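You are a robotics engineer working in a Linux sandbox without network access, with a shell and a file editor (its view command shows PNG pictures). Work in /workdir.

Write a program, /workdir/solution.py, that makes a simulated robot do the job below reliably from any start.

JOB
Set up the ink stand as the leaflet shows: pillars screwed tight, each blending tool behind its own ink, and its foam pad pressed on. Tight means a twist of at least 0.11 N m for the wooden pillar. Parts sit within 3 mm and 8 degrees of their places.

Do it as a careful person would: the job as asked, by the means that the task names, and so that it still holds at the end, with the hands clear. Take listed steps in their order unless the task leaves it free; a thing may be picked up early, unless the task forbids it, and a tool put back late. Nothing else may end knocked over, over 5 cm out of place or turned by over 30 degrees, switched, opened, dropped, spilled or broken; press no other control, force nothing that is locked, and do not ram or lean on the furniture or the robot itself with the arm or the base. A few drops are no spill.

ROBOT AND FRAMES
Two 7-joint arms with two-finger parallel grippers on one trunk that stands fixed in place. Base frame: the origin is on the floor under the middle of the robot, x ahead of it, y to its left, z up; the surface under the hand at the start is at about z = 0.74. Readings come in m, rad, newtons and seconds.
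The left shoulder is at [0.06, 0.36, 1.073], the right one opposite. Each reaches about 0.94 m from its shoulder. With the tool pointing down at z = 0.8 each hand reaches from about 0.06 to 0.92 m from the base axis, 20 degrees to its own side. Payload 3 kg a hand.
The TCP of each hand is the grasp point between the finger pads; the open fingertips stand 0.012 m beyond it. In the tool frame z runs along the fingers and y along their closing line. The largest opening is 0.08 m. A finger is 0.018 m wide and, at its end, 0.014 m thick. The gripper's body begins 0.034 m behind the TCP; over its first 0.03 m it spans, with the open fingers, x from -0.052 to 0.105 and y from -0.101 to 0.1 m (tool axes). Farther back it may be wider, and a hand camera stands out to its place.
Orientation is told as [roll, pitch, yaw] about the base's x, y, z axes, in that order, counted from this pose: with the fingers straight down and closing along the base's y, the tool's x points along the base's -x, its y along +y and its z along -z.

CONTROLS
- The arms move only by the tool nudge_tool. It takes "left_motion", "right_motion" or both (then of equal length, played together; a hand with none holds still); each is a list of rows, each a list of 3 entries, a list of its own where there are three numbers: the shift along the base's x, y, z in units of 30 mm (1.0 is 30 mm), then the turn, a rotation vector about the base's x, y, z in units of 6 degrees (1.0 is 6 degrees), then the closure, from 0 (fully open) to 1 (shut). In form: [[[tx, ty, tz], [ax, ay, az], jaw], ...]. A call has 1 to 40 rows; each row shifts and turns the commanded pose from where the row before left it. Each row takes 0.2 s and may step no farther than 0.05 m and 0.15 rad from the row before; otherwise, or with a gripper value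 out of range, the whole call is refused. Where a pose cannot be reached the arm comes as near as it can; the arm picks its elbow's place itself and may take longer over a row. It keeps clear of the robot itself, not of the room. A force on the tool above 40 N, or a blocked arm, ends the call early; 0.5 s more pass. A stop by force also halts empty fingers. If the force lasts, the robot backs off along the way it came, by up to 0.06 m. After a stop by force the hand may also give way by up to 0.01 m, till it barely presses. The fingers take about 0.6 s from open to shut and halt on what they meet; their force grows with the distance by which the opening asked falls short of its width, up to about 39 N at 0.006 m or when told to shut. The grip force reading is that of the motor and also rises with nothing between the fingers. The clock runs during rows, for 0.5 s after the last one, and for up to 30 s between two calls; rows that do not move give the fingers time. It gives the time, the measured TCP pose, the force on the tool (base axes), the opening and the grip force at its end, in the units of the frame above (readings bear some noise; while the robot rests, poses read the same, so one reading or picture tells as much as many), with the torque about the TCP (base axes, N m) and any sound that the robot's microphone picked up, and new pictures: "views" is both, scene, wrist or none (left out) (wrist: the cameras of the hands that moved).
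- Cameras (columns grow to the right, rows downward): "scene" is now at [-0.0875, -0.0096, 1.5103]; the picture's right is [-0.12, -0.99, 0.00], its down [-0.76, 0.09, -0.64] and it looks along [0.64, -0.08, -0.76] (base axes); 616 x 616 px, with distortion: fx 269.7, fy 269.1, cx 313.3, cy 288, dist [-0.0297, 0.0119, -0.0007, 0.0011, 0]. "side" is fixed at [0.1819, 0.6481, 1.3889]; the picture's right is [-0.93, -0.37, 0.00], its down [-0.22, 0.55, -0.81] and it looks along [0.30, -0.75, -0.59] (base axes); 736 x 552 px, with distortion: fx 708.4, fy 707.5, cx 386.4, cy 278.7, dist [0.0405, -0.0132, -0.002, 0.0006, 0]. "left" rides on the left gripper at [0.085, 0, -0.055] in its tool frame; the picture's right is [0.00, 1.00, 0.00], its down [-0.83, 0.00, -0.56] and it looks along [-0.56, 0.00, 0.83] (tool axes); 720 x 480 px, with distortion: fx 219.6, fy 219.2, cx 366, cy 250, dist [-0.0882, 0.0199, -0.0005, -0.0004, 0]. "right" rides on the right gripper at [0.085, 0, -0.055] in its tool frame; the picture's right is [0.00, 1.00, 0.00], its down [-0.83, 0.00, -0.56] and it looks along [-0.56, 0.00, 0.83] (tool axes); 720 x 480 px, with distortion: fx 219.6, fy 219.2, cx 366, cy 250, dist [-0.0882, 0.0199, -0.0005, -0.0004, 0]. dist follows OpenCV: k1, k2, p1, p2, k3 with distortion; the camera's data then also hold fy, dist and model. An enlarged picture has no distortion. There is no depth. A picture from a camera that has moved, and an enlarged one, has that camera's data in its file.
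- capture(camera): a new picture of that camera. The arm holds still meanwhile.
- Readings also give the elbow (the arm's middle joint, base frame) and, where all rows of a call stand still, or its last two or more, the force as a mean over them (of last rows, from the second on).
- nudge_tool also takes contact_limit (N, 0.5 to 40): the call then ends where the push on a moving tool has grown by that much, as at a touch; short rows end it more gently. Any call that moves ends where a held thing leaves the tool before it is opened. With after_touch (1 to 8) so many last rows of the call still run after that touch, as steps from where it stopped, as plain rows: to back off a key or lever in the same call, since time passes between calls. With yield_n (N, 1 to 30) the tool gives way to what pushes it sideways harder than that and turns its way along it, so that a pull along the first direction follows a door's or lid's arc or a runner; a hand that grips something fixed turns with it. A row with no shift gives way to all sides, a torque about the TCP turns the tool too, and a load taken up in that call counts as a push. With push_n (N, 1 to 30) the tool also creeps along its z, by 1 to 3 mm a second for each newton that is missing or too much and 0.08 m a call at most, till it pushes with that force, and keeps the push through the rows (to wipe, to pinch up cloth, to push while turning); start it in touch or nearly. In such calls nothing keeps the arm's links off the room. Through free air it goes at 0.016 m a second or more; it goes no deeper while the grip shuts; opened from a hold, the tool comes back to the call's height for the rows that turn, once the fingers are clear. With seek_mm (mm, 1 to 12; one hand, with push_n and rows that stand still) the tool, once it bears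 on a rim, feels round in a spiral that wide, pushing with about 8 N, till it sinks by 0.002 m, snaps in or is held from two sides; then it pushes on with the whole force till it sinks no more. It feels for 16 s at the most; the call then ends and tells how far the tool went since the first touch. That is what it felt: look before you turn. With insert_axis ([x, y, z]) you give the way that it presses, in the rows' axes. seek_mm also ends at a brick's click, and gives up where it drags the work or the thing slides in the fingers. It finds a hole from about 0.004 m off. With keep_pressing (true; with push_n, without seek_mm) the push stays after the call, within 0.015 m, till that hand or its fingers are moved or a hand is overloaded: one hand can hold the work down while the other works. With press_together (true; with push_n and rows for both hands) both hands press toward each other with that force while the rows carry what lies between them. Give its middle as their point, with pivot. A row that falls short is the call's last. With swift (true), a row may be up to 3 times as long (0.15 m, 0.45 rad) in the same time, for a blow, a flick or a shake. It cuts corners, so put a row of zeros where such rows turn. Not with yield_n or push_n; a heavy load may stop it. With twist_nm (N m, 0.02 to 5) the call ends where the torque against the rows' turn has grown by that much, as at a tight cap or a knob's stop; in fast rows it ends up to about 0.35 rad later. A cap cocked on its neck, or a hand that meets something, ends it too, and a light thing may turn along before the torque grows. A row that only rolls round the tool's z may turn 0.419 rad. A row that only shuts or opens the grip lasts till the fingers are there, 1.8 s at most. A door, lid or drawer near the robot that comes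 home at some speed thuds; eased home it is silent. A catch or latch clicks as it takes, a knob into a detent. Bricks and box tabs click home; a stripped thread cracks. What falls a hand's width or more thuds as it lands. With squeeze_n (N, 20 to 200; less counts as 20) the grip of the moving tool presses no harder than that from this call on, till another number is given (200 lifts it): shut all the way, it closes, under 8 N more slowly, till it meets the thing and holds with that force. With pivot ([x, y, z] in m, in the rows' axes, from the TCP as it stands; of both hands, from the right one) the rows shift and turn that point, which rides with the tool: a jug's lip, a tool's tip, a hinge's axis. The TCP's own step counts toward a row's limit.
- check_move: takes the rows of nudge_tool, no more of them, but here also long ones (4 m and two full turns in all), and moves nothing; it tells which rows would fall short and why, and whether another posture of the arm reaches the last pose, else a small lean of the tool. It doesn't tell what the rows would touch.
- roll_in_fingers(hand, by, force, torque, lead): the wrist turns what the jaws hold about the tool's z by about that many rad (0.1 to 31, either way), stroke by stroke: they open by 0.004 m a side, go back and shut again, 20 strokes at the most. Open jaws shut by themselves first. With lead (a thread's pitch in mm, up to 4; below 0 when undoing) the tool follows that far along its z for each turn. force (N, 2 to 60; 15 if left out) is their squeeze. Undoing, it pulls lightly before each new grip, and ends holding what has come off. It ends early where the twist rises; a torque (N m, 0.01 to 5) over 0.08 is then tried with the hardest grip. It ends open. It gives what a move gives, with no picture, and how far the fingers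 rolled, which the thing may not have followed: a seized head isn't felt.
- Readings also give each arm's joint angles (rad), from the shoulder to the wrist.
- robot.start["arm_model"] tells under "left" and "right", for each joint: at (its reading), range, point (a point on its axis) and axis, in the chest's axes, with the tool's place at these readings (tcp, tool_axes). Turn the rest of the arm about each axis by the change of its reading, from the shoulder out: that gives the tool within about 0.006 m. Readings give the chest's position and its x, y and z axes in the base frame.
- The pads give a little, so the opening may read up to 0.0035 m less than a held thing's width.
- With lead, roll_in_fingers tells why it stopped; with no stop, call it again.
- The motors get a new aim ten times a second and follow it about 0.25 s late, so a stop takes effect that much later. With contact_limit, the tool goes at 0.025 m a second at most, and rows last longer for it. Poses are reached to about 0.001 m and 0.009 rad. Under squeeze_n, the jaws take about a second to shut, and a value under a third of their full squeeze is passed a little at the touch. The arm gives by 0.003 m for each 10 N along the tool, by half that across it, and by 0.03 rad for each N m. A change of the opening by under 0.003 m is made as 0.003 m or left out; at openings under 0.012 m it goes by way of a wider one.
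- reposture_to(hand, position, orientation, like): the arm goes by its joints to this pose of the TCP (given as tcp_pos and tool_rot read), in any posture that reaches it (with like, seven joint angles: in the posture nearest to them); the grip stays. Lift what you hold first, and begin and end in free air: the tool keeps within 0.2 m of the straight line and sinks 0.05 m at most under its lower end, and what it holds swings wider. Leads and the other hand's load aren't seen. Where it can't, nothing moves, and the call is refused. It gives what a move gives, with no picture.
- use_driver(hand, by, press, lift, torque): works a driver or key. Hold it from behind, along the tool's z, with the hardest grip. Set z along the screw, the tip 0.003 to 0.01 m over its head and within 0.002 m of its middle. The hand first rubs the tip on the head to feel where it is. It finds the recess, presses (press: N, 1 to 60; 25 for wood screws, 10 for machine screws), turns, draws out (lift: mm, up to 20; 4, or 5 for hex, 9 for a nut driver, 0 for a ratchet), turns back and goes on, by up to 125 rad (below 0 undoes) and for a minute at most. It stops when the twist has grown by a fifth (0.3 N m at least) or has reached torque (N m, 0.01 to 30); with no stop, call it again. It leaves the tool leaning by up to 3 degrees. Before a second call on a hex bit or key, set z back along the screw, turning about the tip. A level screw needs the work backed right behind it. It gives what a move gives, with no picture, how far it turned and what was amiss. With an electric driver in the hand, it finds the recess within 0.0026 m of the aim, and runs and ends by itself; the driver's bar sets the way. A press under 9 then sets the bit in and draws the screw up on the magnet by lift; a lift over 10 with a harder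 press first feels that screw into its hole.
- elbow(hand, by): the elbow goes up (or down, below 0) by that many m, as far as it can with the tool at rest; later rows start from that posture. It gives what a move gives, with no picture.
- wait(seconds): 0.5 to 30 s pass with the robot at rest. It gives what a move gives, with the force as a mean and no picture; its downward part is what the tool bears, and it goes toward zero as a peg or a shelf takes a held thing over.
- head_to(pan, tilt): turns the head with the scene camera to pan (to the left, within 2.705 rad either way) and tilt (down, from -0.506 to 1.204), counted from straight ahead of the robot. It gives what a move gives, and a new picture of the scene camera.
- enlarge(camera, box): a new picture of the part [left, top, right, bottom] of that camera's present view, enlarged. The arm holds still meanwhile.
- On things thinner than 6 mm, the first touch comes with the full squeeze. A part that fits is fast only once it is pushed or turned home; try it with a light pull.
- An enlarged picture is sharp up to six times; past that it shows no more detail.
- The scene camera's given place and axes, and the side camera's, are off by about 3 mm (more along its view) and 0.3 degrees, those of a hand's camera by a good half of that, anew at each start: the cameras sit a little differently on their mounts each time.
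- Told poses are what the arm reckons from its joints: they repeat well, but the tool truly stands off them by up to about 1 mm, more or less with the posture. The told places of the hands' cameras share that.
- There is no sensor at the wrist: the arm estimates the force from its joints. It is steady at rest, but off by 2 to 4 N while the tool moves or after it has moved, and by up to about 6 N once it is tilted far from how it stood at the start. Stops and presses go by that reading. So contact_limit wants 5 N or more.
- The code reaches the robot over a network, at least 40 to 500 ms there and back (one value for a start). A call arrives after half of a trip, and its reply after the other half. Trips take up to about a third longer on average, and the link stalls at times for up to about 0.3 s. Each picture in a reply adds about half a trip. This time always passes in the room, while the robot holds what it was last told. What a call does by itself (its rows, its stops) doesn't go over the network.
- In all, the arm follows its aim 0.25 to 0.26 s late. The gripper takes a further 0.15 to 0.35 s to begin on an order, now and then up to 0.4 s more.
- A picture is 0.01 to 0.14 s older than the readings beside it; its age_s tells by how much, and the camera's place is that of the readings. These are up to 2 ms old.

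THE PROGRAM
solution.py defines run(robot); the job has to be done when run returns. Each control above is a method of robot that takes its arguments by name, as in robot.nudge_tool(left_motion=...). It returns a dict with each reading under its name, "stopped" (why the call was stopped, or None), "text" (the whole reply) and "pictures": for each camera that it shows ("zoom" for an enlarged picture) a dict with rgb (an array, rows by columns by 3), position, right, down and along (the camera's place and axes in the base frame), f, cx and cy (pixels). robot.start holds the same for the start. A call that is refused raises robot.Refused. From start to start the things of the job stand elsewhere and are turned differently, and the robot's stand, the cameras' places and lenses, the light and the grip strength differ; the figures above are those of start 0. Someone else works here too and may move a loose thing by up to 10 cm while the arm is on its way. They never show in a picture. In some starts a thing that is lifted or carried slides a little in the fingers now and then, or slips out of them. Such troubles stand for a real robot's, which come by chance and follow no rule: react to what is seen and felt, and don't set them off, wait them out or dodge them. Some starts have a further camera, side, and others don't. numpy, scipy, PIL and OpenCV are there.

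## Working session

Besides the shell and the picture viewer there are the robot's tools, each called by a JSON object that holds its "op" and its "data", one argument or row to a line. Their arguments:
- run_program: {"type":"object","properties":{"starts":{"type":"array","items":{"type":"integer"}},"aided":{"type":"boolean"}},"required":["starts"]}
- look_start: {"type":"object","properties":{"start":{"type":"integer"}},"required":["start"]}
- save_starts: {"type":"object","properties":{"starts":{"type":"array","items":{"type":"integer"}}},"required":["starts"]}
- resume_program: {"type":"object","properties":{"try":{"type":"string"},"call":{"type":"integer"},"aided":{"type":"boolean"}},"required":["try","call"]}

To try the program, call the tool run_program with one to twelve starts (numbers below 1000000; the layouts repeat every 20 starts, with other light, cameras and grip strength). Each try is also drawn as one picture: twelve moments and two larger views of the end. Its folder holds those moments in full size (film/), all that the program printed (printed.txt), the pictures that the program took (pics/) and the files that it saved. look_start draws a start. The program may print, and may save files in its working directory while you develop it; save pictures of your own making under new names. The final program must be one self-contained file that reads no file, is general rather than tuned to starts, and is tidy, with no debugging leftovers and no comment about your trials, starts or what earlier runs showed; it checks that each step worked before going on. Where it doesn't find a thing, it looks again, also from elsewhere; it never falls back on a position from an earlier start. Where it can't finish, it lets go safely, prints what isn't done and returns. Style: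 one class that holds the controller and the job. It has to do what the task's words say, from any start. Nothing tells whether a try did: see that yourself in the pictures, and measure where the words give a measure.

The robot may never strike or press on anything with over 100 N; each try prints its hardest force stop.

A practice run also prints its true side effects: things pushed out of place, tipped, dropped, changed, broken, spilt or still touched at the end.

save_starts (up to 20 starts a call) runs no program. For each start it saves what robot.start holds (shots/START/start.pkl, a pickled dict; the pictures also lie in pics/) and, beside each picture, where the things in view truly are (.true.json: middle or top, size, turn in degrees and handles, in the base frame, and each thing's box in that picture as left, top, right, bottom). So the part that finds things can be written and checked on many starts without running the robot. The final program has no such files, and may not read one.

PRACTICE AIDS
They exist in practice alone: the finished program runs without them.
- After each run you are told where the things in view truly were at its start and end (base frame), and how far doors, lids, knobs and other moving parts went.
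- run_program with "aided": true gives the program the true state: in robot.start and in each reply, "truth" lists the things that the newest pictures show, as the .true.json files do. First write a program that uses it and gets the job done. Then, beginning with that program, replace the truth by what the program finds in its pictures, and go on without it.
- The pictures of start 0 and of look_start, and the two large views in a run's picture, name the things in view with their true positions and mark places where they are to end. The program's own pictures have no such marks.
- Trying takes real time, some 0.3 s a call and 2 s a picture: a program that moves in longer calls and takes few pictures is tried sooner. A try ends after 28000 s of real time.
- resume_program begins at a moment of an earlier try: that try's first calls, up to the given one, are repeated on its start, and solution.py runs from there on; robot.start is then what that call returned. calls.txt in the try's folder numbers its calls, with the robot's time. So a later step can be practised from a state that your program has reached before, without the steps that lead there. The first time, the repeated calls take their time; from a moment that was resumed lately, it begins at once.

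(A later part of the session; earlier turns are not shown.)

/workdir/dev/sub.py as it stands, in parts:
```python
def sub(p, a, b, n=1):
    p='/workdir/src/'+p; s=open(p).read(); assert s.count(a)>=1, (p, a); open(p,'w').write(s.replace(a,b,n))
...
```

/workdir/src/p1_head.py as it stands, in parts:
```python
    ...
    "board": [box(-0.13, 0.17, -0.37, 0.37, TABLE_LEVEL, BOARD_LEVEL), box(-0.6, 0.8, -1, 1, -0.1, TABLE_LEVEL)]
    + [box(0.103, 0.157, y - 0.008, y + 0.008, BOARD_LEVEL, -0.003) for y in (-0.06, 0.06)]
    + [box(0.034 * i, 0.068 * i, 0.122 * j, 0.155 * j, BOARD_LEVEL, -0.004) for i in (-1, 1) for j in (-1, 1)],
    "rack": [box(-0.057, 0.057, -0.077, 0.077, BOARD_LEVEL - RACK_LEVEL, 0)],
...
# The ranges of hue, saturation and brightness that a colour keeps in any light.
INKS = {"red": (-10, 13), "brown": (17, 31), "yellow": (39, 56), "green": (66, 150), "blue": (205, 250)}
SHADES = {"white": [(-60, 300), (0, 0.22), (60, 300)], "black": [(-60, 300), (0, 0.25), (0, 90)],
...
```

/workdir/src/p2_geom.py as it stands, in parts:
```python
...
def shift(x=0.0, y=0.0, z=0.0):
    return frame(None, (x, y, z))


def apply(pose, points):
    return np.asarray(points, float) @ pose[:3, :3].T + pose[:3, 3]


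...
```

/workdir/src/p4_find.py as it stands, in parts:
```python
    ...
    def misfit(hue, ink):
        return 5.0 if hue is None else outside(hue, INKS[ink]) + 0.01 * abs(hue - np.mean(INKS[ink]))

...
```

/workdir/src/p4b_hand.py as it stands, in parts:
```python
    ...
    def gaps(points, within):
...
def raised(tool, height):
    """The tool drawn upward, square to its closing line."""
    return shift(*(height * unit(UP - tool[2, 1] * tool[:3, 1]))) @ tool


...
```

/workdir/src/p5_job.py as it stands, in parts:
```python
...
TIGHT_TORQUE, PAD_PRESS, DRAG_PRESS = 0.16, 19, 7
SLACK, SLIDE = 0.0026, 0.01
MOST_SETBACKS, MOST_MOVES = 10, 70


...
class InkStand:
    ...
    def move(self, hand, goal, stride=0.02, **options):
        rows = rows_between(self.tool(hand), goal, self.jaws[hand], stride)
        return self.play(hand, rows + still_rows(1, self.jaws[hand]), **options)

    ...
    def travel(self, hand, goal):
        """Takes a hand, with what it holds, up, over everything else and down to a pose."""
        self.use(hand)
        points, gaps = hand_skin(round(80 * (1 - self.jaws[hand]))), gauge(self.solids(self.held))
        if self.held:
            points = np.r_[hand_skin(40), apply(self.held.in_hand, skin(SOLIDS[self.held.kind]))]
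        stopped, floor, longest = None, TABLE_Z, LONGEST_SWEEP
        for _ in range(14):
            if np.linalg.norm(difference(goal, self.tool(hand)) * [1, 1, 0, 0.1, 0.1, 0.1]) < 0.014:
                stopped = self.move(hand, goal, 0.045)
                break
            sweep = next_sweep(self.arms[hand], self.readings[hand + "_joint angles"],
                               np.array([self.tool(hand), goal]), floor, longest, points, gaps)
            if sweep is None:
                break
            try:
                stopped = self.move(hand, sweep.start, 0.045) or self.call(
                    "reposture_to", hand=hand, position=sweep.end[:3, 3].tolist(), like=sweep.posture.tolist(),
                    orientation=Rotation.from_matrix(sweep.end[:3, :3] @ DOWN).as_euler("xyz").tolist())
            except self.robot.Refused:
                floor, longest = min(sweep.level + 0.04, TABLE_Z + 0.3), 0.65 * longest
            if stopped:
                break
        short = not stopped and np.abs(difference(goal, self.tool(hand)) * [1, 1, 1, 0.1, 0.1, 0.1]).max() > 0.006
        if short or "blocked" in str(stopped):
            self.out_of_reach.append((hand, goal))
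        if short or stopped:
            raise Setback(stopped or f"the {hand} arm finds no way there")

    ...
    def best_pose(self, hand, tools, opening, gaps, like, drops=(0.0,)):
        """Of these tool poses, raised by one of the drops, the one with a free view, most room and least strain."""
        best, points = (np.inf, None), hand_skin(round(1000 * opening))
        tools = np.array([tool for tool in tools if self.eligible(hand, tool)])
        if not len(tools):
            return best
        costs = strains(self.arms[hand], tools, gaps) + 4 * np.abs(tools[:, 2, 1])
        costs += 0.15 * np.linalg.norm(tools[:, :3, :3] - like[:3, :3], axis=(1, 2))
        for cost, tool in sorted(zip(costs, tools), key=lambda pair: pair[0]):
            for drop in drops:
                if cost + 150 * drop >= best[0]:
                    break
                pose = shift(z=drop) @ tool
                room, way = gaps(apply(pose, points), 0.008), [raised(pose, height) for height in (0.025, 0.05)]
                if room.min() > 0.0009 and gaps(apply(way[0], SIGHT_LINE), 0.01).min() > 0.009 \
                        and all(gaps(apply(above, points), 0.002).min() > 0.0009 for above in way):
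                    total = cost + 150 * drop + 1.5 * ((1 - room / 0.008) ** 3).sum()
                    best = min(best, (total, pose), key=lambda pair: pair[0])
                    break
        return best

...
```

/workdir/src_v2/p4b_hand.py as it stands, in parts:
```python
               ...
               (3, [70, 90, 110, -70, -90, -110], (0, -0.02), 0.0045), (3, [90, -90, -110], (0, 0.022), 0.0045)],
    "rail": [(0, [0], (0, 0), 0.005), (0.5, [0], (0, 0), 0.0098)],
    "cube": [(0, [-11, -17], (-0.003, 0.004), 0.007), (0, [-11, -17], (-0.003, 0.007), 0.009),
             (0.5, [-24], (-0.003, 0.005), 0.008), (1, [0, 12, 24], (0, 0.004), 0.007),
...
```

```bash
cd /workdir && cat src/p2_geom.py src/p4b_hand.py
```

```text
# ---------------------------------------------------------------- geometry

def frame(rotation=None, position=(0, 0, 0)):
    pose = np.eye(4)
    if rotation is not None:
        pose[:3, :3] = rotation
    pose[:3, 3] = position
    return pose


def spin(x=0.0, y=0.0, z=0.0):
    """The rotation matrix of a rotation vector."""
    return cv2.Rodrigues(np.array([x, y, z], float))[0]


def shift(x=0.0, y=0.0, z=0.0):
    return frame(None, (x, y, z))


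def apply(pose, points):
    return np.asarray(points, float) @ pose[:3, :3].T + pose[:3, 3]


def unit(vector):
    return vector / np.maximum(np.linalg.norm(vector, axis=-1, keepdims=True), 1e-12)


def wrap(angle):
    return (angle + np.pi) % (2 * np.pi) - np.pi


def heading(vector):
    return float(np.arctan2(vector[1], vector[0]))


def swing(start, end):
    """The rotation vector of the shortest turn from one direction to another."""
    axis = np.cross(start, end)
    return unit(axis) * np.arctan2(np.linalg.norm(axis), np.dot(start, end))


def tilt_of(pose):
    return float(np.arccos(np.clip(pose[2, 2], -1, 1)))


def levelled(pose, limit=0.07):
    """The pose without its tilt, where that is small enough to be ignored."""
    return stepped(pose, np.r_[0, 0, 0, swing(pose[:3, 2], UP)]) if tilt_of(pose) < limit else pose


def difference(pose, other):
    """The shift and the rotation vector that lead from other to pose."""
    turn = Rotation.from_matrix(pose[:3, :3] @ inverse(other[:3, :3])).as_rotvec()
    return np.r_[pose[:3, 3] - other[:3, 3], turn]


def stepped(pose, step):
    return frame(spin(*step[3:]) @ pose[:3, :3], pose[:3, 3] + step[:3])


def apart(pose, other):
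    return float(np.linalg.norm(pose[:3, 3] - other[:3, 3]))


def placed(solids, pose):
    """Solids as (shape, transform into the solid's own frame, half sizes)."""
    return [(shape, inverse(pose @ shift(*middle)), half) for shape, middle, half in solids]


def corners_of(solids):
    signs = np.array(list(itertools.product((-1, 1), repeat=3)))
    return np.concatenate([middle + signs * half for _, middle, half in solids])


def skin(solids):
    """Points all over the surfaces of the solids, closer together on the small ones."""
    points = []
    for shape, middle, half in solids:
        spacings = np.clip(0.4 * np.median(half), 0.005, (0.009, 0.02, 0.009) if shape == "box" else 0.02)
        ticks = [np.linspace(-1, 1, int(count) + 1) for count in np.ceil(2 * half / spacings)]
        grid = np.stack(np.meshgrid(*ticks), -1).reshape(-1, 3)
        grid = grid[np.abs(grid).max(1) == 1]
        if shape == "cylinder":
            grid[:, :2] = unit(grid[:, :2]) * np.abs(grid[:, :2]).max(1, keepdims=True)
        points.append(middle + grid * half)
    return np.concatenate(points)


def distance_to(solids, points):
    """How far each point is from the nearest of the placed solids; below zero inside one."""
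    nearest = np.full(len(points), np.inf)
    for shape, into, half in solids:
        local = np.abs(apply(into, points))
        if shape == "box":
            out = local - half
        else:
            out = np.c_[np.hypot(local[:, 0], local[:, 1]), local[:, 2]] - half[1:]
        outside = np.sqrt((np.maximum(out, 0) ** 2).sum(1))
        nearest = np.minimum(nearest, outside + np.minimum(out.max(1), 0))
    return nearest


def hidden(solids, points, eye, margin):
    """Which points have one of the placed solids, grown by margin, between them and the eye."""
    covered = np.zeros(len(points), bool)
    for shape, into, half in solids:
        start = apply(into, points)
        way = apply(into, eye) - start + 1e-12
        ends = np.stack([(-half - margin - start) / way, (half + margin - start) / way])
        enter, leave = ends.min(0), ends.max(0)
        if shape == "cylinder":
            a = (way[:, :2] ** 2).sum(1)
            b = (way[:, :2] * start[:, :2]).sum(1)
            c = (start[:, :2] ** 2).sum(1) - (half[0] + margin) ** 2
            root = np.sqrt(np.maximum(b * b - a * c, 0))
            enter[:, 0], leave[:, 0] = (-b - root) / a, (-b + root) / a
        covered |= np.maximum(enter.max(1), 0) < np.minimum(leave.min(1), 1)
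    return covered


# ---------------------------------------------------------------- the hand

DOWN = np.diag([-1.0, 1.0, -1.0])
CAMERA_MOUNT = frame(spin(y=-0.5966) @ spin(z=np.pi / 2), (0.085, 0, -0.055))
CAMERA_SOLIDS = [box(0.07, 0.106, -0.016, 0.016, -0.1, -0.047), box(0.02, 0.07, -0.016, 0.016, -0.11, -0.07)]
SIGHT_LINE = np.linspace(0.25, 1, 12)[:, None] * CAMERA_MOUNT[:3, 3]
WIDTH = {"pillar": 0.024, "rail": 0.04, "cube": 0.032, "tool": 0.03, "pad": 0.03}
PERIOD = {"rail": np.pi, "cube": np.pi / 2}

# Ways to hold each kind: cost, leans of the hand about its closing line in degrees, the pinched
# point (x, z) of the thing, and how far that point lies beyond the TCP.
GRIPS = {
    "pillar": [(0, [0], (0, 0.021), 0.0035), (0, [68, 76], (0, 0.018), 0.0045),
               (1, [60, 84, -48, -55], (0, 0.018), 0.0055), (2, [70, 90, 110, -70, -90, -110], (0, 0), 0.0045),
               (3, [70, 90, 110, -70, -90, -110], (0, -0.02), 0.0045), (3, [90, -90, -110], (0, 0.022), 0.0045)],
    "rail": [(0, [0], (0, 0), 0.005), (0.5, [0], (0, 0), 0.0098), (4, [0], (0, 0), 0.012), (6, [0], (0, 0), 0.0132)]
    + [(3 + 20 * abs(x), [0], (x, 0), 0.0098) for x in (0.066, -0.066, 0.13, -0.13)]
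    + [(7, [25], (0.139, 0), 0.0105), (7, [-25], (-0.139, 0), 0.0105)],
    "cube": [(0, [-11, -17], (-0.003, 0.004), 0.007), (0, [-11, -17], (-0.003, 0.007), 0.009),
             (0.5, [-24], (-0.003, 0.005), 0.008), (1, [0, 12, 24], (0, 0.004), 0.007),
             (1, [45, 62, 75, 90, -50, -90, 115, -135, 155, -155, 180], (0, 0), 0.008)],
    "tool": [(0, [0], (0, 0.002), 0.007), (1, [12, -12], (0, 0.002), 0.008),
             (1, [58, 66, 82, 100, -42, -50, -82, -100], (0, 0), 0.004), (2, [180, 150, -140], (0, -0.03), 0.004)],
    "pad": [(0, [0], (0, 0.001), 0.008), (1, [10, -10], (0, 0.001), 0.0085),
            (1.5, [20], (-0.003, 0.001), 0.0098), (1.5, [-20], (0.003, 0.001), 0.0098),
            (2, [32], (-0.004, 0.001), 0.0115), (2, [-32], (0.004, 0.001), 0.0115),
            (1, [62, 75, 90, -50, -90, 115], (0, 0), 0.006), (1, [180, 156, -156], (0, -0.001), 0.0115)],
}


def grips(kind):
    """Each way to hold a thing: its cost and the tool's pose in the thing's frame."""
    across = frame(spin(z=np.pi / 2 if kind == "rail" else 0))
    return [(cost + 0.1 * rank, across @ frame(spin(y=np.radians(lean)), (x, 0, z)) @ frame(DOWN, back * UP))
            for cost, leans, (x, z), back in GRIPS[kind] for rank, lean in enumerate(leans)]


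def touches(point, yaws):
    """Tool poses, the more upright ones first, in which the shut fingertips rest on a point."""
    for lean in np.radians([0, -11, 11, -22, 22, -35, 35, 50]):
        yield [frame(spin(z=yaw) @ spin(y=lean) @ DOWN, point) @ shift(0.009 * np.sign(lean), 0, -0.012)
               for yaw in yaws]


def variants(kind, pose):
    """The poses in which a thing looks the same."""
    if kind not in PERIOD:
        azimuth = heading(pose[:3, 2]) if tilt_of(pose) > 0.1 else 0.0
        pose = frame(spin(*swing(UP, pose[:3, 2])) @ spin(z=azimuth), pose[:3, 3])
    return [pose @ frame(spin(z=angle)) for angle in np.arange(0, 6.28, PERIOD.get(kind, np.pi / 12))]


def hand_solids(opening):
    solids = [box(-0.021, 0.021, -0.101, 0.101, -0.1, -0.033), box(-0.032, 0.032, -0.06, 0.06, -0.1, -0.065),
              box(-0.052, -0.028, -0.016, 0.016, -0.1, -0.039), cylinder(0.055, -0.27, -0.1)]
    for way in (-1, 1):
        for half, thickness, z0, z1 in ((0.009, 0.0145, -0.006, 0.012), (0.0105, 0.021, -0.015, -0.006),
                                        (0.0105, 0.0265, -0.033, -0.015)):
            solids.append(box(-half, half, way * opening / 2, way * (opening / 2 + thickness), z0, z1))
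    return solids


@functools.lru_cache(maxsize=None)
def hand_skin(millimetres):
    return skin(hand_solids(millimetres / 1000) + CAMERA_SOLIDS)


def gauge(solids):
    """A function that gives the gaps between some points and those solids that are nearer than within."""
    poses = inverse(np.reshape([into for _, into, _ in solids], (-1, 4, 4)))
    extents = (np.abs(poses[:, :3, :3]) * np.reshape([half for _, _, half in solids], (-1, 1, 3))).sum(2)

    def gaps(points, within):
        low, high, found = poses[:, :3, 3] - extents - within, poses[:, :3, 3] + extents + within, [within]
        for k in np.flatnonzero(((high > points.min(0)) & (low < points.max(0))).all(1)):
            near = points[points[:, 2] < high[k, 2]]
            near = near[((near > low[k]) & (near < high[k])).all(1)]
            if len(near):
                found.append(min(within, distance_to(solids[k:k + 1], near).min()))
        return np.array(found)

    return gaps


def raised(tool, height):
    """The tool drawn upward, square to its closing line."""
    return shift(*(height * unit(UP - tool[2, 1] * tool[:3, 1]))) @ tool


def rows_between(start, goal, jaw, stride):
    """The rows of nudge_tool that lead straight from one pose to another."""
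    step = difference(goal, start)
    count = int(max(np.linalg.norm(step[:3]) / stride, np.linalg.norm(step[3:]) / 0.145)) + 1
    return [[(step[:3] / count / 0.03).tolist(), (step[3:] / count / np.radians(6)).tolist(), jaw]] * count


def still_rows(count, jaw):
    return [[[0.0, 0.0, 0.0], [0.0, 0.0, 0.0], jaw]] * count


# ---------------------------------------------------------------- the arm

EASY_POSTURE = np.array([0, -0.3, 0, 2.4, 0, 1.0, 0])
ELBOW_UP = np.array([0, 0, 2e-5, 0, 1e-5, 0, 0])
COMFORT = np.array([0.4, 0.4, 0.4, 0.2, 1.2, 0.4, 1.5])
LEVERS = np.array([1, 1, 1, 0.3, 0.3, 0.3])
WRIST_ROOM, HAND_ROOM, LONGEST_SWEEP = 0.075, 0.025, 0.55


def arm_of(start, hand):
    """An arm's model in the base frame, with each joint as a screw."""
    model, chest = start["arm_model"][hand], frame(np.transpose(start["chest axes"]), start["chest position"])
    axes, points, screws = model["axis"] @ chest[:3, :3].T, apply(chest, model["point"]), np.zeros((7, 1, 4, 4))
    screws[:, 0, :3, :3], screws[:, 0, :3, 3] = np.cross(np.eye(3), axes[:, None]), np.cross(points, axes)
    return SimpleNamespace(axes=axes, points=points, screws=screws, at=model["at"], limits=np.transpose(model["range"]),
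                           tool=chest @ frame(np.transpose(model["tool_axes"]), model["tcp"]))


def forward(arm, postures):
    """For each posture: the tool's pose, three points inside the bulges of the wrist, and the Jacobian."""
    turns = (postures - arm.at).T[..., None, None]
    moves = np.eye(4) + np.sin(turns) * arm.screws + (1 - np.cos(turns)) * (arm.screws @ arm.screws)
    links = np.stack(list(itertools.accumulate(moves, np.matmul)), 1)
    axes, points = (np.einsum("njab,jb->nja", links[..., :3, :3], local) for local in (arm.axes, arm.points))
    tools, points = links[:, -1] @ arm.tool, points + links[..., :3, 3]
    wrists = [points[:, 5] + 0.085 * axes[:, 5], points[:, 5] - 0.085 * axes[:, 5], tools[:, :3] @ [0, 0, -0.23, 1]]
    jacobians = np.concatenate([np.cross(axes, tools[:, None, :3, 3] - points), axes], 2) * LEVERS
    return tools, np.stack(wrists, 1), jacobians


def follow(arm, postures, tools, rounds=4, pull=np.zeros(7)):
    """Where the postures lead as the tool goes to new poses, and how awkward that is; infinitely if out of reach."""
    for _ in range(rounds):
        reached, _, jacobians = forward(arm, postures)
        turns = Rotation.from_matrix(tools[:, :3, :3] @ reached[:, :3, :3].swapaxes(1, 2)).as_rotvec()
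        errors = np.c_[tools[:, :3, 3] - reached[:, :3, 3], turns] * LEVERS
        damping = np.diag(pull) + (1e-5 + 0.1 * (errors ** 2).sum(1))[:, None, None] * np.eye(7)
        slopes = jacobians @ errors[..., None] - (pull * postures)[..., None]
        steps = np.linalg.solve(jacobians @ jacobians.swapaxes(1, 2) + damping, slopes)[..., 0]
        postures = postures + steps / np.maximum(1, 2 * np.abs(steps).max(1, keepdims=True))
    margins = np.minimum(postures - arm.limits[0], arm.limits[1] - postures)
    agility = np.linalg.svd(jacobians, compute_uv=False)[:, -1]
    strain = 2 * (np.maximum(1 - margins / COMFORT, 0) ** 2).sum(1) + (0.03 / agility) ** 2
    strain[((margins / COMFORT).min(1) < 0.12) | (np.abs(errors).max(1) > 0.001)] = np.inf
    return postures, strain


def easy_postures(arm, tools):
    """Joint angles for each of the tool poses, with the elbow up and the forearm little rolled."""
    offsets = tools[:, :2] @ [0, 0, -0.2, 1] - arm.points[0, :2]
    azimuths = np.arctan2(offsets[:, 1], offsets[:, 0])
    yaws = np.arctan2(-tools[:, 1, 0] - tools[:, 0, 1], tools[:, 1, 1] - tools[:, 0, 0])
    postures, middle = np.tile(EASY_POSTURE, (len(tools), 1)), arm.limits[:, 6].mean()
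    postures[:, 0] = arm.axes[0, 2] * azimuths
    postures[:, 6] = middle + wrap(arm.axes[0, 2] * (azimuths - yaws) - middle)
    return follow(arm, postures, tools, 12, ELBOW_UP)[0]


def lifted(tools, level):
    """The poses, with those that are lower raised to that level."""
    tools = np.array(tools)
    tools[:, 2, 3] = np.maximum(tools[:, 2, 3], level)
    return tools


def strains(arm, tools, gaps):
    """How awkward each pose and the way down to it are for the arm; infinitely where the wrist has no room."""
    postures, worst = easy_postures(arm, tools), np.zeros(len(tools))
    worst[[gaps(wrist, WRIST_ROOM).min() < WRIST_ROOM for wrist in forward(arm, postures)[1]]] = np.inf
    for level in TABLE_Z + np.array([0, 0.07, 0.12, 0.17, 0.22]):
        postures, strain = follow(arm, postures, lifted(tools, level))
        worst = np.maximum(worst, strain)
    return worst


def next_sweep(arm, posture, ends, floor, longest, points, gaps):
    """A move by the joints from above one tool pose towards another, as low as leaves the points on the hand room."""
    postures = np.r_[[posture], easy_postures(arm, ends[1:])]
    for level in max(floor, ends[:, 2, 3].min()) + np.arange(0, 0.3, 0.025):
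        tops = lifted(ends, level)
        postures, strain = follow(arm, postures, tops)
        count = int(max(apart(*tops) / 0.025, np.abs(postures[1] - postures[0]).max() / 0.08)) + 2
        way = np.linspace(*postures, count + 1)
        tools, wrists, _ = forward(arm, way)
        if strain[1] < np.inf and gaps(np.concatenate(wrists), WRIST_ROOM).min() >= WRIST_ROOM \
                and all(gaps(apply(tool, points), HAND_ROOM).min() >= HAND_ROOM for tool in tools):
            length = np.linalg.norm(np.diff(tools[:, :3, 2:], axis=0) * [0.5, 1], axis=(1, 2)).sum()
            stop = max(1, count // int(1 + length / longest))
            return SimpleNamespace(level=level, start=tops[0], end=tools[stop], posture=way[stop])
    return None
```

```bash
cd /workdir && cat src/p4_find.py
```

```text
# ---------------------------------------------------------------- finding things

def paint_samples(kind, paint, pose, views):
    """The colours that the views show where a thing has that paint."""
    lines = [edge_samples(line, UP, 0.003) for line in PAINTS[kind][paint]]
    local = np.concatenate([line[0] for line in lines])
    body, points, colours = placed(SOLIDS[kind], np.eye(4)), apply(pose, local), [np.zeros((0, 3))]
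    for view in views:
        towards = unit(apply(inverse(pose), view.pose[:3, 3]) - local)
        facing = distance_to(body, local + 0.001 * towards) - distance_to(body, local) > 0.0003
        pixels = project(view, points)
        shown = facing & inside(view, pixels) & ~hidden(view.screens, points, view.pose[:3, 3], 0.001)
        shown &= ~hidden(placed(SOLIDS[kind], pose), points, view.pose[:3, 3], -0.0002)
        if shown.any():
            colours.append(sample(smoothed(view, 0.7), pixels[shown]))
    return np.concatenate(colours)


def shade(colours):
    """Hue in degrees, saturation and brightness of a set of colours."""
    typical = np.float32(np.median(colours, 0))
    hue, saturation, brightness = cv2.cvtColor(typical[None, None], cv2.COLOR_RGB2HSV)[0, 0]
    return (hue + 60) % 360 - 60, saturation, brightness


def outside(value, limits):
    return max(limits[0] - value, value - limits[1], 0)


def paint_match(kind, pose, views, skip=None):
    """How well the colours at a pose suit that kind of thing, from 0 to 1, and the hue of its ink."""
    misfit, ink = 0.0, None
    in_shadow = any(apart(view.pose, pose) < 0.19 for view in views)
    for paint in PAINTS[kind]:
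        colours = paint_samples(kind, paint, pose, views)
        if len(colours) >= 4 and paint != skip:
            (hue, saturation, brightness), (hues, saturations, (darkest, brightest)) = shade(colours), SHADES[paint]
            misfit += (outside(hue, hues) / 6) ** 2 + (outside(saturation, saturations) / 0.1) ** 2
            misfit += (outside(brightness, (0 if in_shadow else darkest, brightest)) / 25) ** 2
            ink = hue if paint == "ink" else ink
    return float(np.exp(-0.5 * misfit)), ink


def edge_maps(view, step):
    """For 16 directions, how clearly any edge and a bright-to-dark one show within half a step."""
    spread = max(1, round(0.5 * step * view.f / (view.pose[2, 3] - TABLE_Z)))
    if spread not in view.maps:
        image = smoothed(view, 1.0)
        dx, dy = (cv2.Sobel(image, -1, *order, scale=0.35) for order in ((1, 0), (0, 1)))
        disc = cv2.getStructuringElement(cv2.MORPH_ELLIPSE, (2 * spread + 1,) * 2)
        full = np.hypot(contrast(dx, image, 0), contrast(dy, image, 0)) + 1e-6
        maps = np.zeros((2, 16) + full.shape, np.uint8)
        for k in range(8):
            change = np.float32(np.cos(k * np.pi / 8)) * dx + np.float32(np.sin(k * np.pi / 8)) * dy
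            strength = contrast(change, image, 0)
            clear = np.uint8(255 * np.clip((strength - 0.02) / 0.08, 0, 1) * np.minimum(strength / full, 1) ** 8)
            falls = change.sum(-1) < 0
            for slot, part in (((0, k), clear), ((1, k), clear * falls), ((1, k + 8), clear * ~falls)):
                maps[slot] = cv2.GaussianBlur(cv2.dilate(part, disc), (0, 0), 0.5 * spread)
            maps[0, k + 8] = maps[0, k]
        view.maps[spread] = maps
    return view.maps[spread]


def scan(kind, rotation, spots, view, step):
    """How well the outline of a thing, turned that way, lies on edges at each of the nearby spots."""
    middle = spots.mean(0)
    shape = outline(kind, frame(rotation, middle), view, screened=False)
    some = np.linspace(0, len(shape.points) - 1, min(70, len(shape.points))).astype(int)
    normal = shape.normal[some] * np.where(shape.sign[some] < 0, -1, 1)[:, None]
    direction = np.round(np.arctan2(normal[:, 1], normal[:, 0]) * 8 / np.pi).astype(int) % 16
    local = np.float32(apply(inverse(view.pose), shape.points[some]).T)[:, None] \
        + np.float32(((spots - middle) @ view.pose[:3, :3]).T)[:, :, None]
    pixels = local[:2] * np.float32(view.f) / np.maximum(local[2], 0.01) + np.float32(view.middle + 0.5)[:, None, None]
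    column, row = (np.clip(p, 0, size - 1).astype(int) for p, size in zip(pixels, view.image.shape[1::-1]))
    within = (np.abs(column - pixels[0]) < 1) & (np.abs(row - pixels[1]) < 1)
    return (edge_maps(view, step)[np.abs(shape.sign[some]), direction, row, column] * within).mean(1) / 255


def busy(view, spots, step):
    """Which spots have edges of every direction around them, as any small thing has."""
    if "busy" not in view.maps:
        size = round(0.06 * view.f / (view.pose[2, 3] - TABLE_Z))
        groups = edge_maps(view, step)[0, :8].reshape((4, 2) + view.image.shape[:2]).max(1)
        view.maps["busy"] = np.sort([cv2.blur(group, (size, size)) for group in groups], 0)[1]
    return sample(view.maps["busy"], project(view, spots)) > 4


def tiles(origin, x_range, y_range, step, count=36):
    """A grid of points on a rectangle, cut into square tiles."""
    xs, ys = (np.arange(low, high + step, step) for low, high in (x_range, y_range))
    return [apply(origin, np.stack(np.meshgrid(x, y, [0]), -1).reshape(-1, 3))
            for x in np.array_split(xs, -(-len(xs) // count)) for y in np.array_split(ys, -(-len(ys) // count))]


def likely_poses(kind, stances, grid, views, step):
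    """Tries a thing at each spot of the grid in each stance; yields poses with their views, the best first."""
    peaks = []
    for tile in grid:
        middle = tile.mean(0)
        showing = [view for view in views if inside(view, project(view, tile[::7])).mean() > 0.3]
        for view in sorted(showing, key=lambda v: np.linalg.norm(v.pose[:3, 3] - middle))[:2]:
            spots = tile[busy(view, tile + 0.015 * UP, step)]
            for stance in stances if len(spots) else ():
                scores = scan(kind, stance[:3, :3], spots + stance[:3, 3], view, step)
                while scores.max() > 0.3:
                    spot = spots[scores.argmax()]
                    peaks.append((scores.max(), shift(*spot) @ stance, view))
                    scores[np.linalg.norm(spots - spot, axis=1) < 8 * step] = 0
    chosen = np.zeros((0, 3))
    for _, pose, view in sorted(peaks, key=lambda peak: -peak[0])[:1000]:
        crowd = (np.linalg.norm(chosen - pose[:3, 3], axis=1) < 8 * step).sum()
        if crowd < 3 and paint_match(kind, pose, [view], "brass")[0] > 0.2:
            chosen = np.r_[chosen, pose[None, :3, 3]]
            yield pose, view


def find_flat(kind, rotations, grid, step, view, axes=np.eye(3)):
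    """The pose of a flat shape whose middle lies somewhere on the grid, and how well it fits."""
    guesses = likely_poses(kind, list(map(frame, rotations)), grid, [view], step)
    fits = [fit(kind, pose, [view], [2 * step, 2 * step, 0.4 * step, 0.002, 0.002, 0.1], 1.2 * step, axes)
            for pose, _ in itertools.islice(guesses, 9)]
    return max(fits, key=lambda result: result[1], default=(None, 0.0))


def name_inks(hues, inks=tuple(INKS)):
    """Gives each of up to five hues an ink of its own; None where no ink is left that suits it."""
    def misfit(hue, ink):
        return 5.0 if hue is None else outside(hue, INKS[ink]) + 0.01 * abs(hue - np.mean(INKS[ink]))

    best = min(itertools.permutations(inks, len(hues)),
               key=lambda names: sum(min(m, 15) for m in map(misfit, hues, names)))
    return [ink if misfit(hue, ink) < 10 else None for hue, ink in zip(hues, best)]


def read_order(leaflet, view):
    """The inks from left to right in the leaflet's drawing from above, or None."""
    rotations = [leaflet[:3, :3] @ spin(z=angle) for angle in (-0.06, 0, 0.06)]
    grid = tiles(leaflet, (-0.14, 0.14), (-0.19, 0.19), 0.002, 50)
    drawing, quality = find_flat("drawing", rotations, grid, 0.002, view, leaflet[:3, :3])
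    if quality < 0.5:
        return None

    def colours(x, y):
        spots = [(x + dx, y + dy, 0) for dx in (-0.004, 0, 0.004) for dy in (-0.004, 0, 0.004)]
        return sample(view.image, project(view, apply(drawing, DRAWING_SCALE * np.array(spots))))

    grey = np.median(np.concatenate([colours(POCKET_X, y) for y in (-STUD_Y, STUD_Y)]), 0)
    pads, cubes = (name_inks([shade(colours(x, y) / grey)[0] for y in PLACES_Y]) for x in (STUD_X, POCKET_X))
    return pads if pads == cubes and None not in pads else None


def surface_under(solids, points):
    """The height of the topmost of the level solids at each point."""
    level = np.full(len(points), -np.inf)
    for solid in solids:
        pose = inverse(solid[1])
        if tilt_of(pose) < 0.1:
            over = distance_to([solid], np.c_[points[:, :2], np.full(len(points), pose[2, 3])]) < 0
            level[over] = np.maximum(level[over], pose[2, 3] + solid[2][2])
    return level


def foot_depth(kind, rotation):
    return -(corners_of(SOLIDS[kind]) @ rotation[2]).min()


def unsunk(kind, pose, ground):
    """The pose, raised by as much as it seems to have sunk into the ground."""
    points = apply(pose, skin(SOLIDS[kind][:1]))
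    depths = surface_under(ground, points) - points[:, 2]
    return shift(z=max(0, depths.max()) if depths.max() < (0.003 if kind == "cube" else 0.009) else 0) @ pose


def brassiness(pose, views):
    colours = paint_samples("pillar", "brass", pose, views)
    return np.mean((colours[:, 1] - colours[:, 2]) / (colours[:, 0] + 40)) if len(colours) >= 4 else 0.22


def judged(kind, guess, views, freedom, reach=0.004, axes=np.eye(3)):
    """A fitted thing with the hue of its ink and its merit: how well edges and colours agree."""
    pose, quality = fit(kind, guess, views, freedom, reach, axes)
    match, hue = paint_match(kind, pose, views)
    return SimpleNamespace(kind=kind, pose=pose, quality=quality, merit=quality * match, hue=hue,
                           seat=None, checked=False)


def best_of(first, others, margin=0.05):
    """The first sighting, unless one of the others is clearly better."""
    best = max(others, key=lambda thing: thing.merit, default=first)
    return best if best.merit > first.merit + margin else first


def flat_pad(near, ground, views):
    """The best sighting of a pad that lies flat on the ground near a point."""
    level = surface_under(ground, near[None])[0] + PAD_HEIGHT / 2
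    guesses = [shift(near[0] + x, near[1] + y, level) for x, y in itertools.product((-0.003, 0, 0.003), repeat=2)]
    return max((judged("pad", guess, views, [0.004, 0.004, 0.0003] + [0.002] * 3, 0.003) for guess in guesses),
               key=lambda thing: thing.merit)


def sighting(kind, guess, views):
    """Fits a loose thing in all six motions; where it fits poorly, also from other leans."""
    views = [view for view in views if inside(view, project(view, guess[:3, 3]), 5)]
    freedom = [0.006] * 3 + [0.05 if kind in ("pad", "tool") else 0.2] * 3
    best = judged(kind, guess, views, freedom)
    if kind == "pillar" and tilt_of(best.pose) > 0.8:
        reverse = best.pose @ frame(spin(x=np.pi))
        if brassiness(reverse, views) > brassiness(best.pose, views):
            guess, best = reverse, judged(kind, reverse, views, freedom)
    if kind == "rail":
        slid = [best.pose @ shift(y=y) for y in PLACES_Y if y]
        best = best_of(best, (judged(kind, pose, views, freedom) for pose in slid))
    if best.merit < 0.78 and best.quality > 0.3:
        leans = [np.array([0, 0, 0, 0.3 * np.cos(a), 0.3 * np.sin(a), 0]) for a in np.arange(5) * 0.4 * np.pi]
        best = best_of(best, (judged(kind, stepped(guess, lean), views, freedom) for lean in leans))
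    return best


def triangulated(kind, pose, view, views):
    """The pose, slid along the view's line of sight to where the other views show the thing too."""
    ray = view.pose[:3, 3] - pose[:3, 3]
    rises = np.linspace(-0.024, 0.024, 25)
    spots = pose[:3, 3] + rises[:, None] * ray / ray[2]
    scores = sum(scan(kind, pose[:3, :3], spots, other, 0.003) for other in views)
    return frame(pose[:3, :3], spots[np.argmax(scores - 6 * np.abs(rises))])


def sightings(kind, rests, region, ground, views, known, wanted):
    """Things of one kind that the views seem to show on the ground, beside the known ones."""
    step = 0.006 if kind == "rail" else 0.003
    turn = 2 * np.pi / {"rail": 72, "pillar": 35, "tool": 36}.get(kind, 24)
    grid = [np.c_[tile[:, :2], surface_under(ground, tile)] for tile in tiles(*region, step)]
    stances = []
    for tilt, period in rests:
        height = HEAD_HEIGHT / 2 if kind == "tool" and tilt == 0 else foot_depth(kind, spin(y=tilt))
        stances += [frame(spin(z=yaw) @ spin(y=tilt), height * UP) for yaw in np.arange(0, max(period, turn), turn)]
    seen, taken = [], [solid for thing in known for solid in placed(SOLIDS[thing.kind], thing.pose)]
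    guesses = ((pose, view) for pose, view in likely_poses(kind, stances, grid, views, step)
               if distance_to(taken, pose[None, :3, 3])[0] > 0.002)
    for pose, view in itertools.islice(guesses, 40):
        pose, quality = fit(kind, pose, [view], [0.004, 0.004, 0.003, 0.03, 0.03, 0.15], 1.3 * step)
        thing = sighting(kind, triangulated(kind, pose, view, views), views) if quality > 0.3 else None
        if thing and distance_to(taken + ground, thing.pose[None, :3, 3])[0] > 0:
            seen.append(thing)
            if thing.merit > 0.84 and overlap(thing, taken, views) < 0.3:
                taken += placed(SOLIDS[kind], thing.pose)
                wanted -= 1
                if not wanted:
                    break
    return seen


def overlap(thing, solids, views):
    """The least share of a thing's outline that lies before or behind the solids in any view."""
    shares = []
    for view in views:
        shape, eye = outline(thing.kind, thing.pose, view), view.pose[:3, 3]
        if len(shape.points) > 0.4 * shape.whole:
            shares.append(hidden(solids, 2 * shape.points - eye, eye, 0.0015).mean())
    return min(shares, default=1.0)


def distinct(seen, seated, views):
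    """The best sightings of the missing things, less those that only borrow the edges of another thing."""
    chosen = []
    for thing in sorted(seen, key=lambda thing: 0.15 * (thing.kind == "pad") - thing.merit):
        missing = COUNT[thing.kind] - sum(other.kind == thing.kind for other in seated + chosen)
        rivals = chosen + [other for other in seated if other.kind != HOST[thing.kind]
                           and None not in (other.hue, thing.hue) and abs(other.hue - thing.hue) < 20]
        solids = [solid for other in rivals for solid in placed(SOLIDS[other.kind][:1], other.pose)]
        if missing and thing.merit > 0.55 and overlap(thing, solids, views) < 0.3:
            chosen.append(thing)
    return chosen
```

```bash
cd /workdir && cp -r src src_v3pre && cat > /tmp/e1.py <<'EOF'
from sub import *
sub('p5_job.py', """                stopped = self.move(hand, goal, 0.045)
                break
""", """                stopped = self.move(hand, goal, contact_limit=15)
                break
""")
sub('p5_job.py', """                room, way = gaps(apply(pose, points), 0.008), [raised(pose, height) for height in (0.025, 0.05)]
""", """                room, way = gaps(apply(pose, points), 0.008), [shift(z=z) @ raised(pose, 0.025) for z in WAY_DOWN]
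""")
sub('p5_job.py', """SLACK, SLIDE = 0.0026, 0.01
""", """SLACK, SLIDE = 0.0026, 0.01
WAY_DOWN = np.linspace(0, 0.1, 5)
""")
sub('p4b_hand.py', """    "rail": [(0, [0], (0, 0), 0.005), (0.5, [0], (0, 0), 0.0098), (4, [0], (0, 0), 0.012), (6, [0], (0, 0), 0.0132)]
""", """    "rail": [(0, [0], (0, 0), 0.005), (0.5, [0], (0, 0), 0.0098)]
""")
sub('p1_head.py', "BOARD_LEVEL, -0.003) for y in (-0.06, 0.06)]", "BOARD_LEVEL, -0.007) for y in (-0.06, 0.06)]")
sub('p1_head.py', "BOARD_LEVEL, -0.004) for i in (-1, 1)", "BOARD_LEVEL, -0.007) for i in (-1, 1)")
sub('p1_head.py', '"red": (-10, 13)', '"red": (-10, 11)')
sub('p4_find.py', "return 5.0 if hue is None", "return 2.0 if hue is None")
sub('p4_find.py', "sum(min(m, 15) for m", "sum(min(m, 4) for m")
sub('p4_find.py', "if misfit(hue, ink) < 10 else None", "if misfit(hue, ink) < 4 else None")
EOF
PYTHONPATH=dev python /tmp/e1.py; ls dev
```

```text
armtry.py
base0.py
brief.sh
build.py
ev.sh
lib.py
mock.py
mont.py
show.py
sub.py
t_cam.py
t_drop.py
t_find.py
t_leaf.py
t_over.py
t_pad.py
t_plan.py
t_state.py
t_survey.py
tr.sh
util.py
x_drop.py
x_pull.py
```

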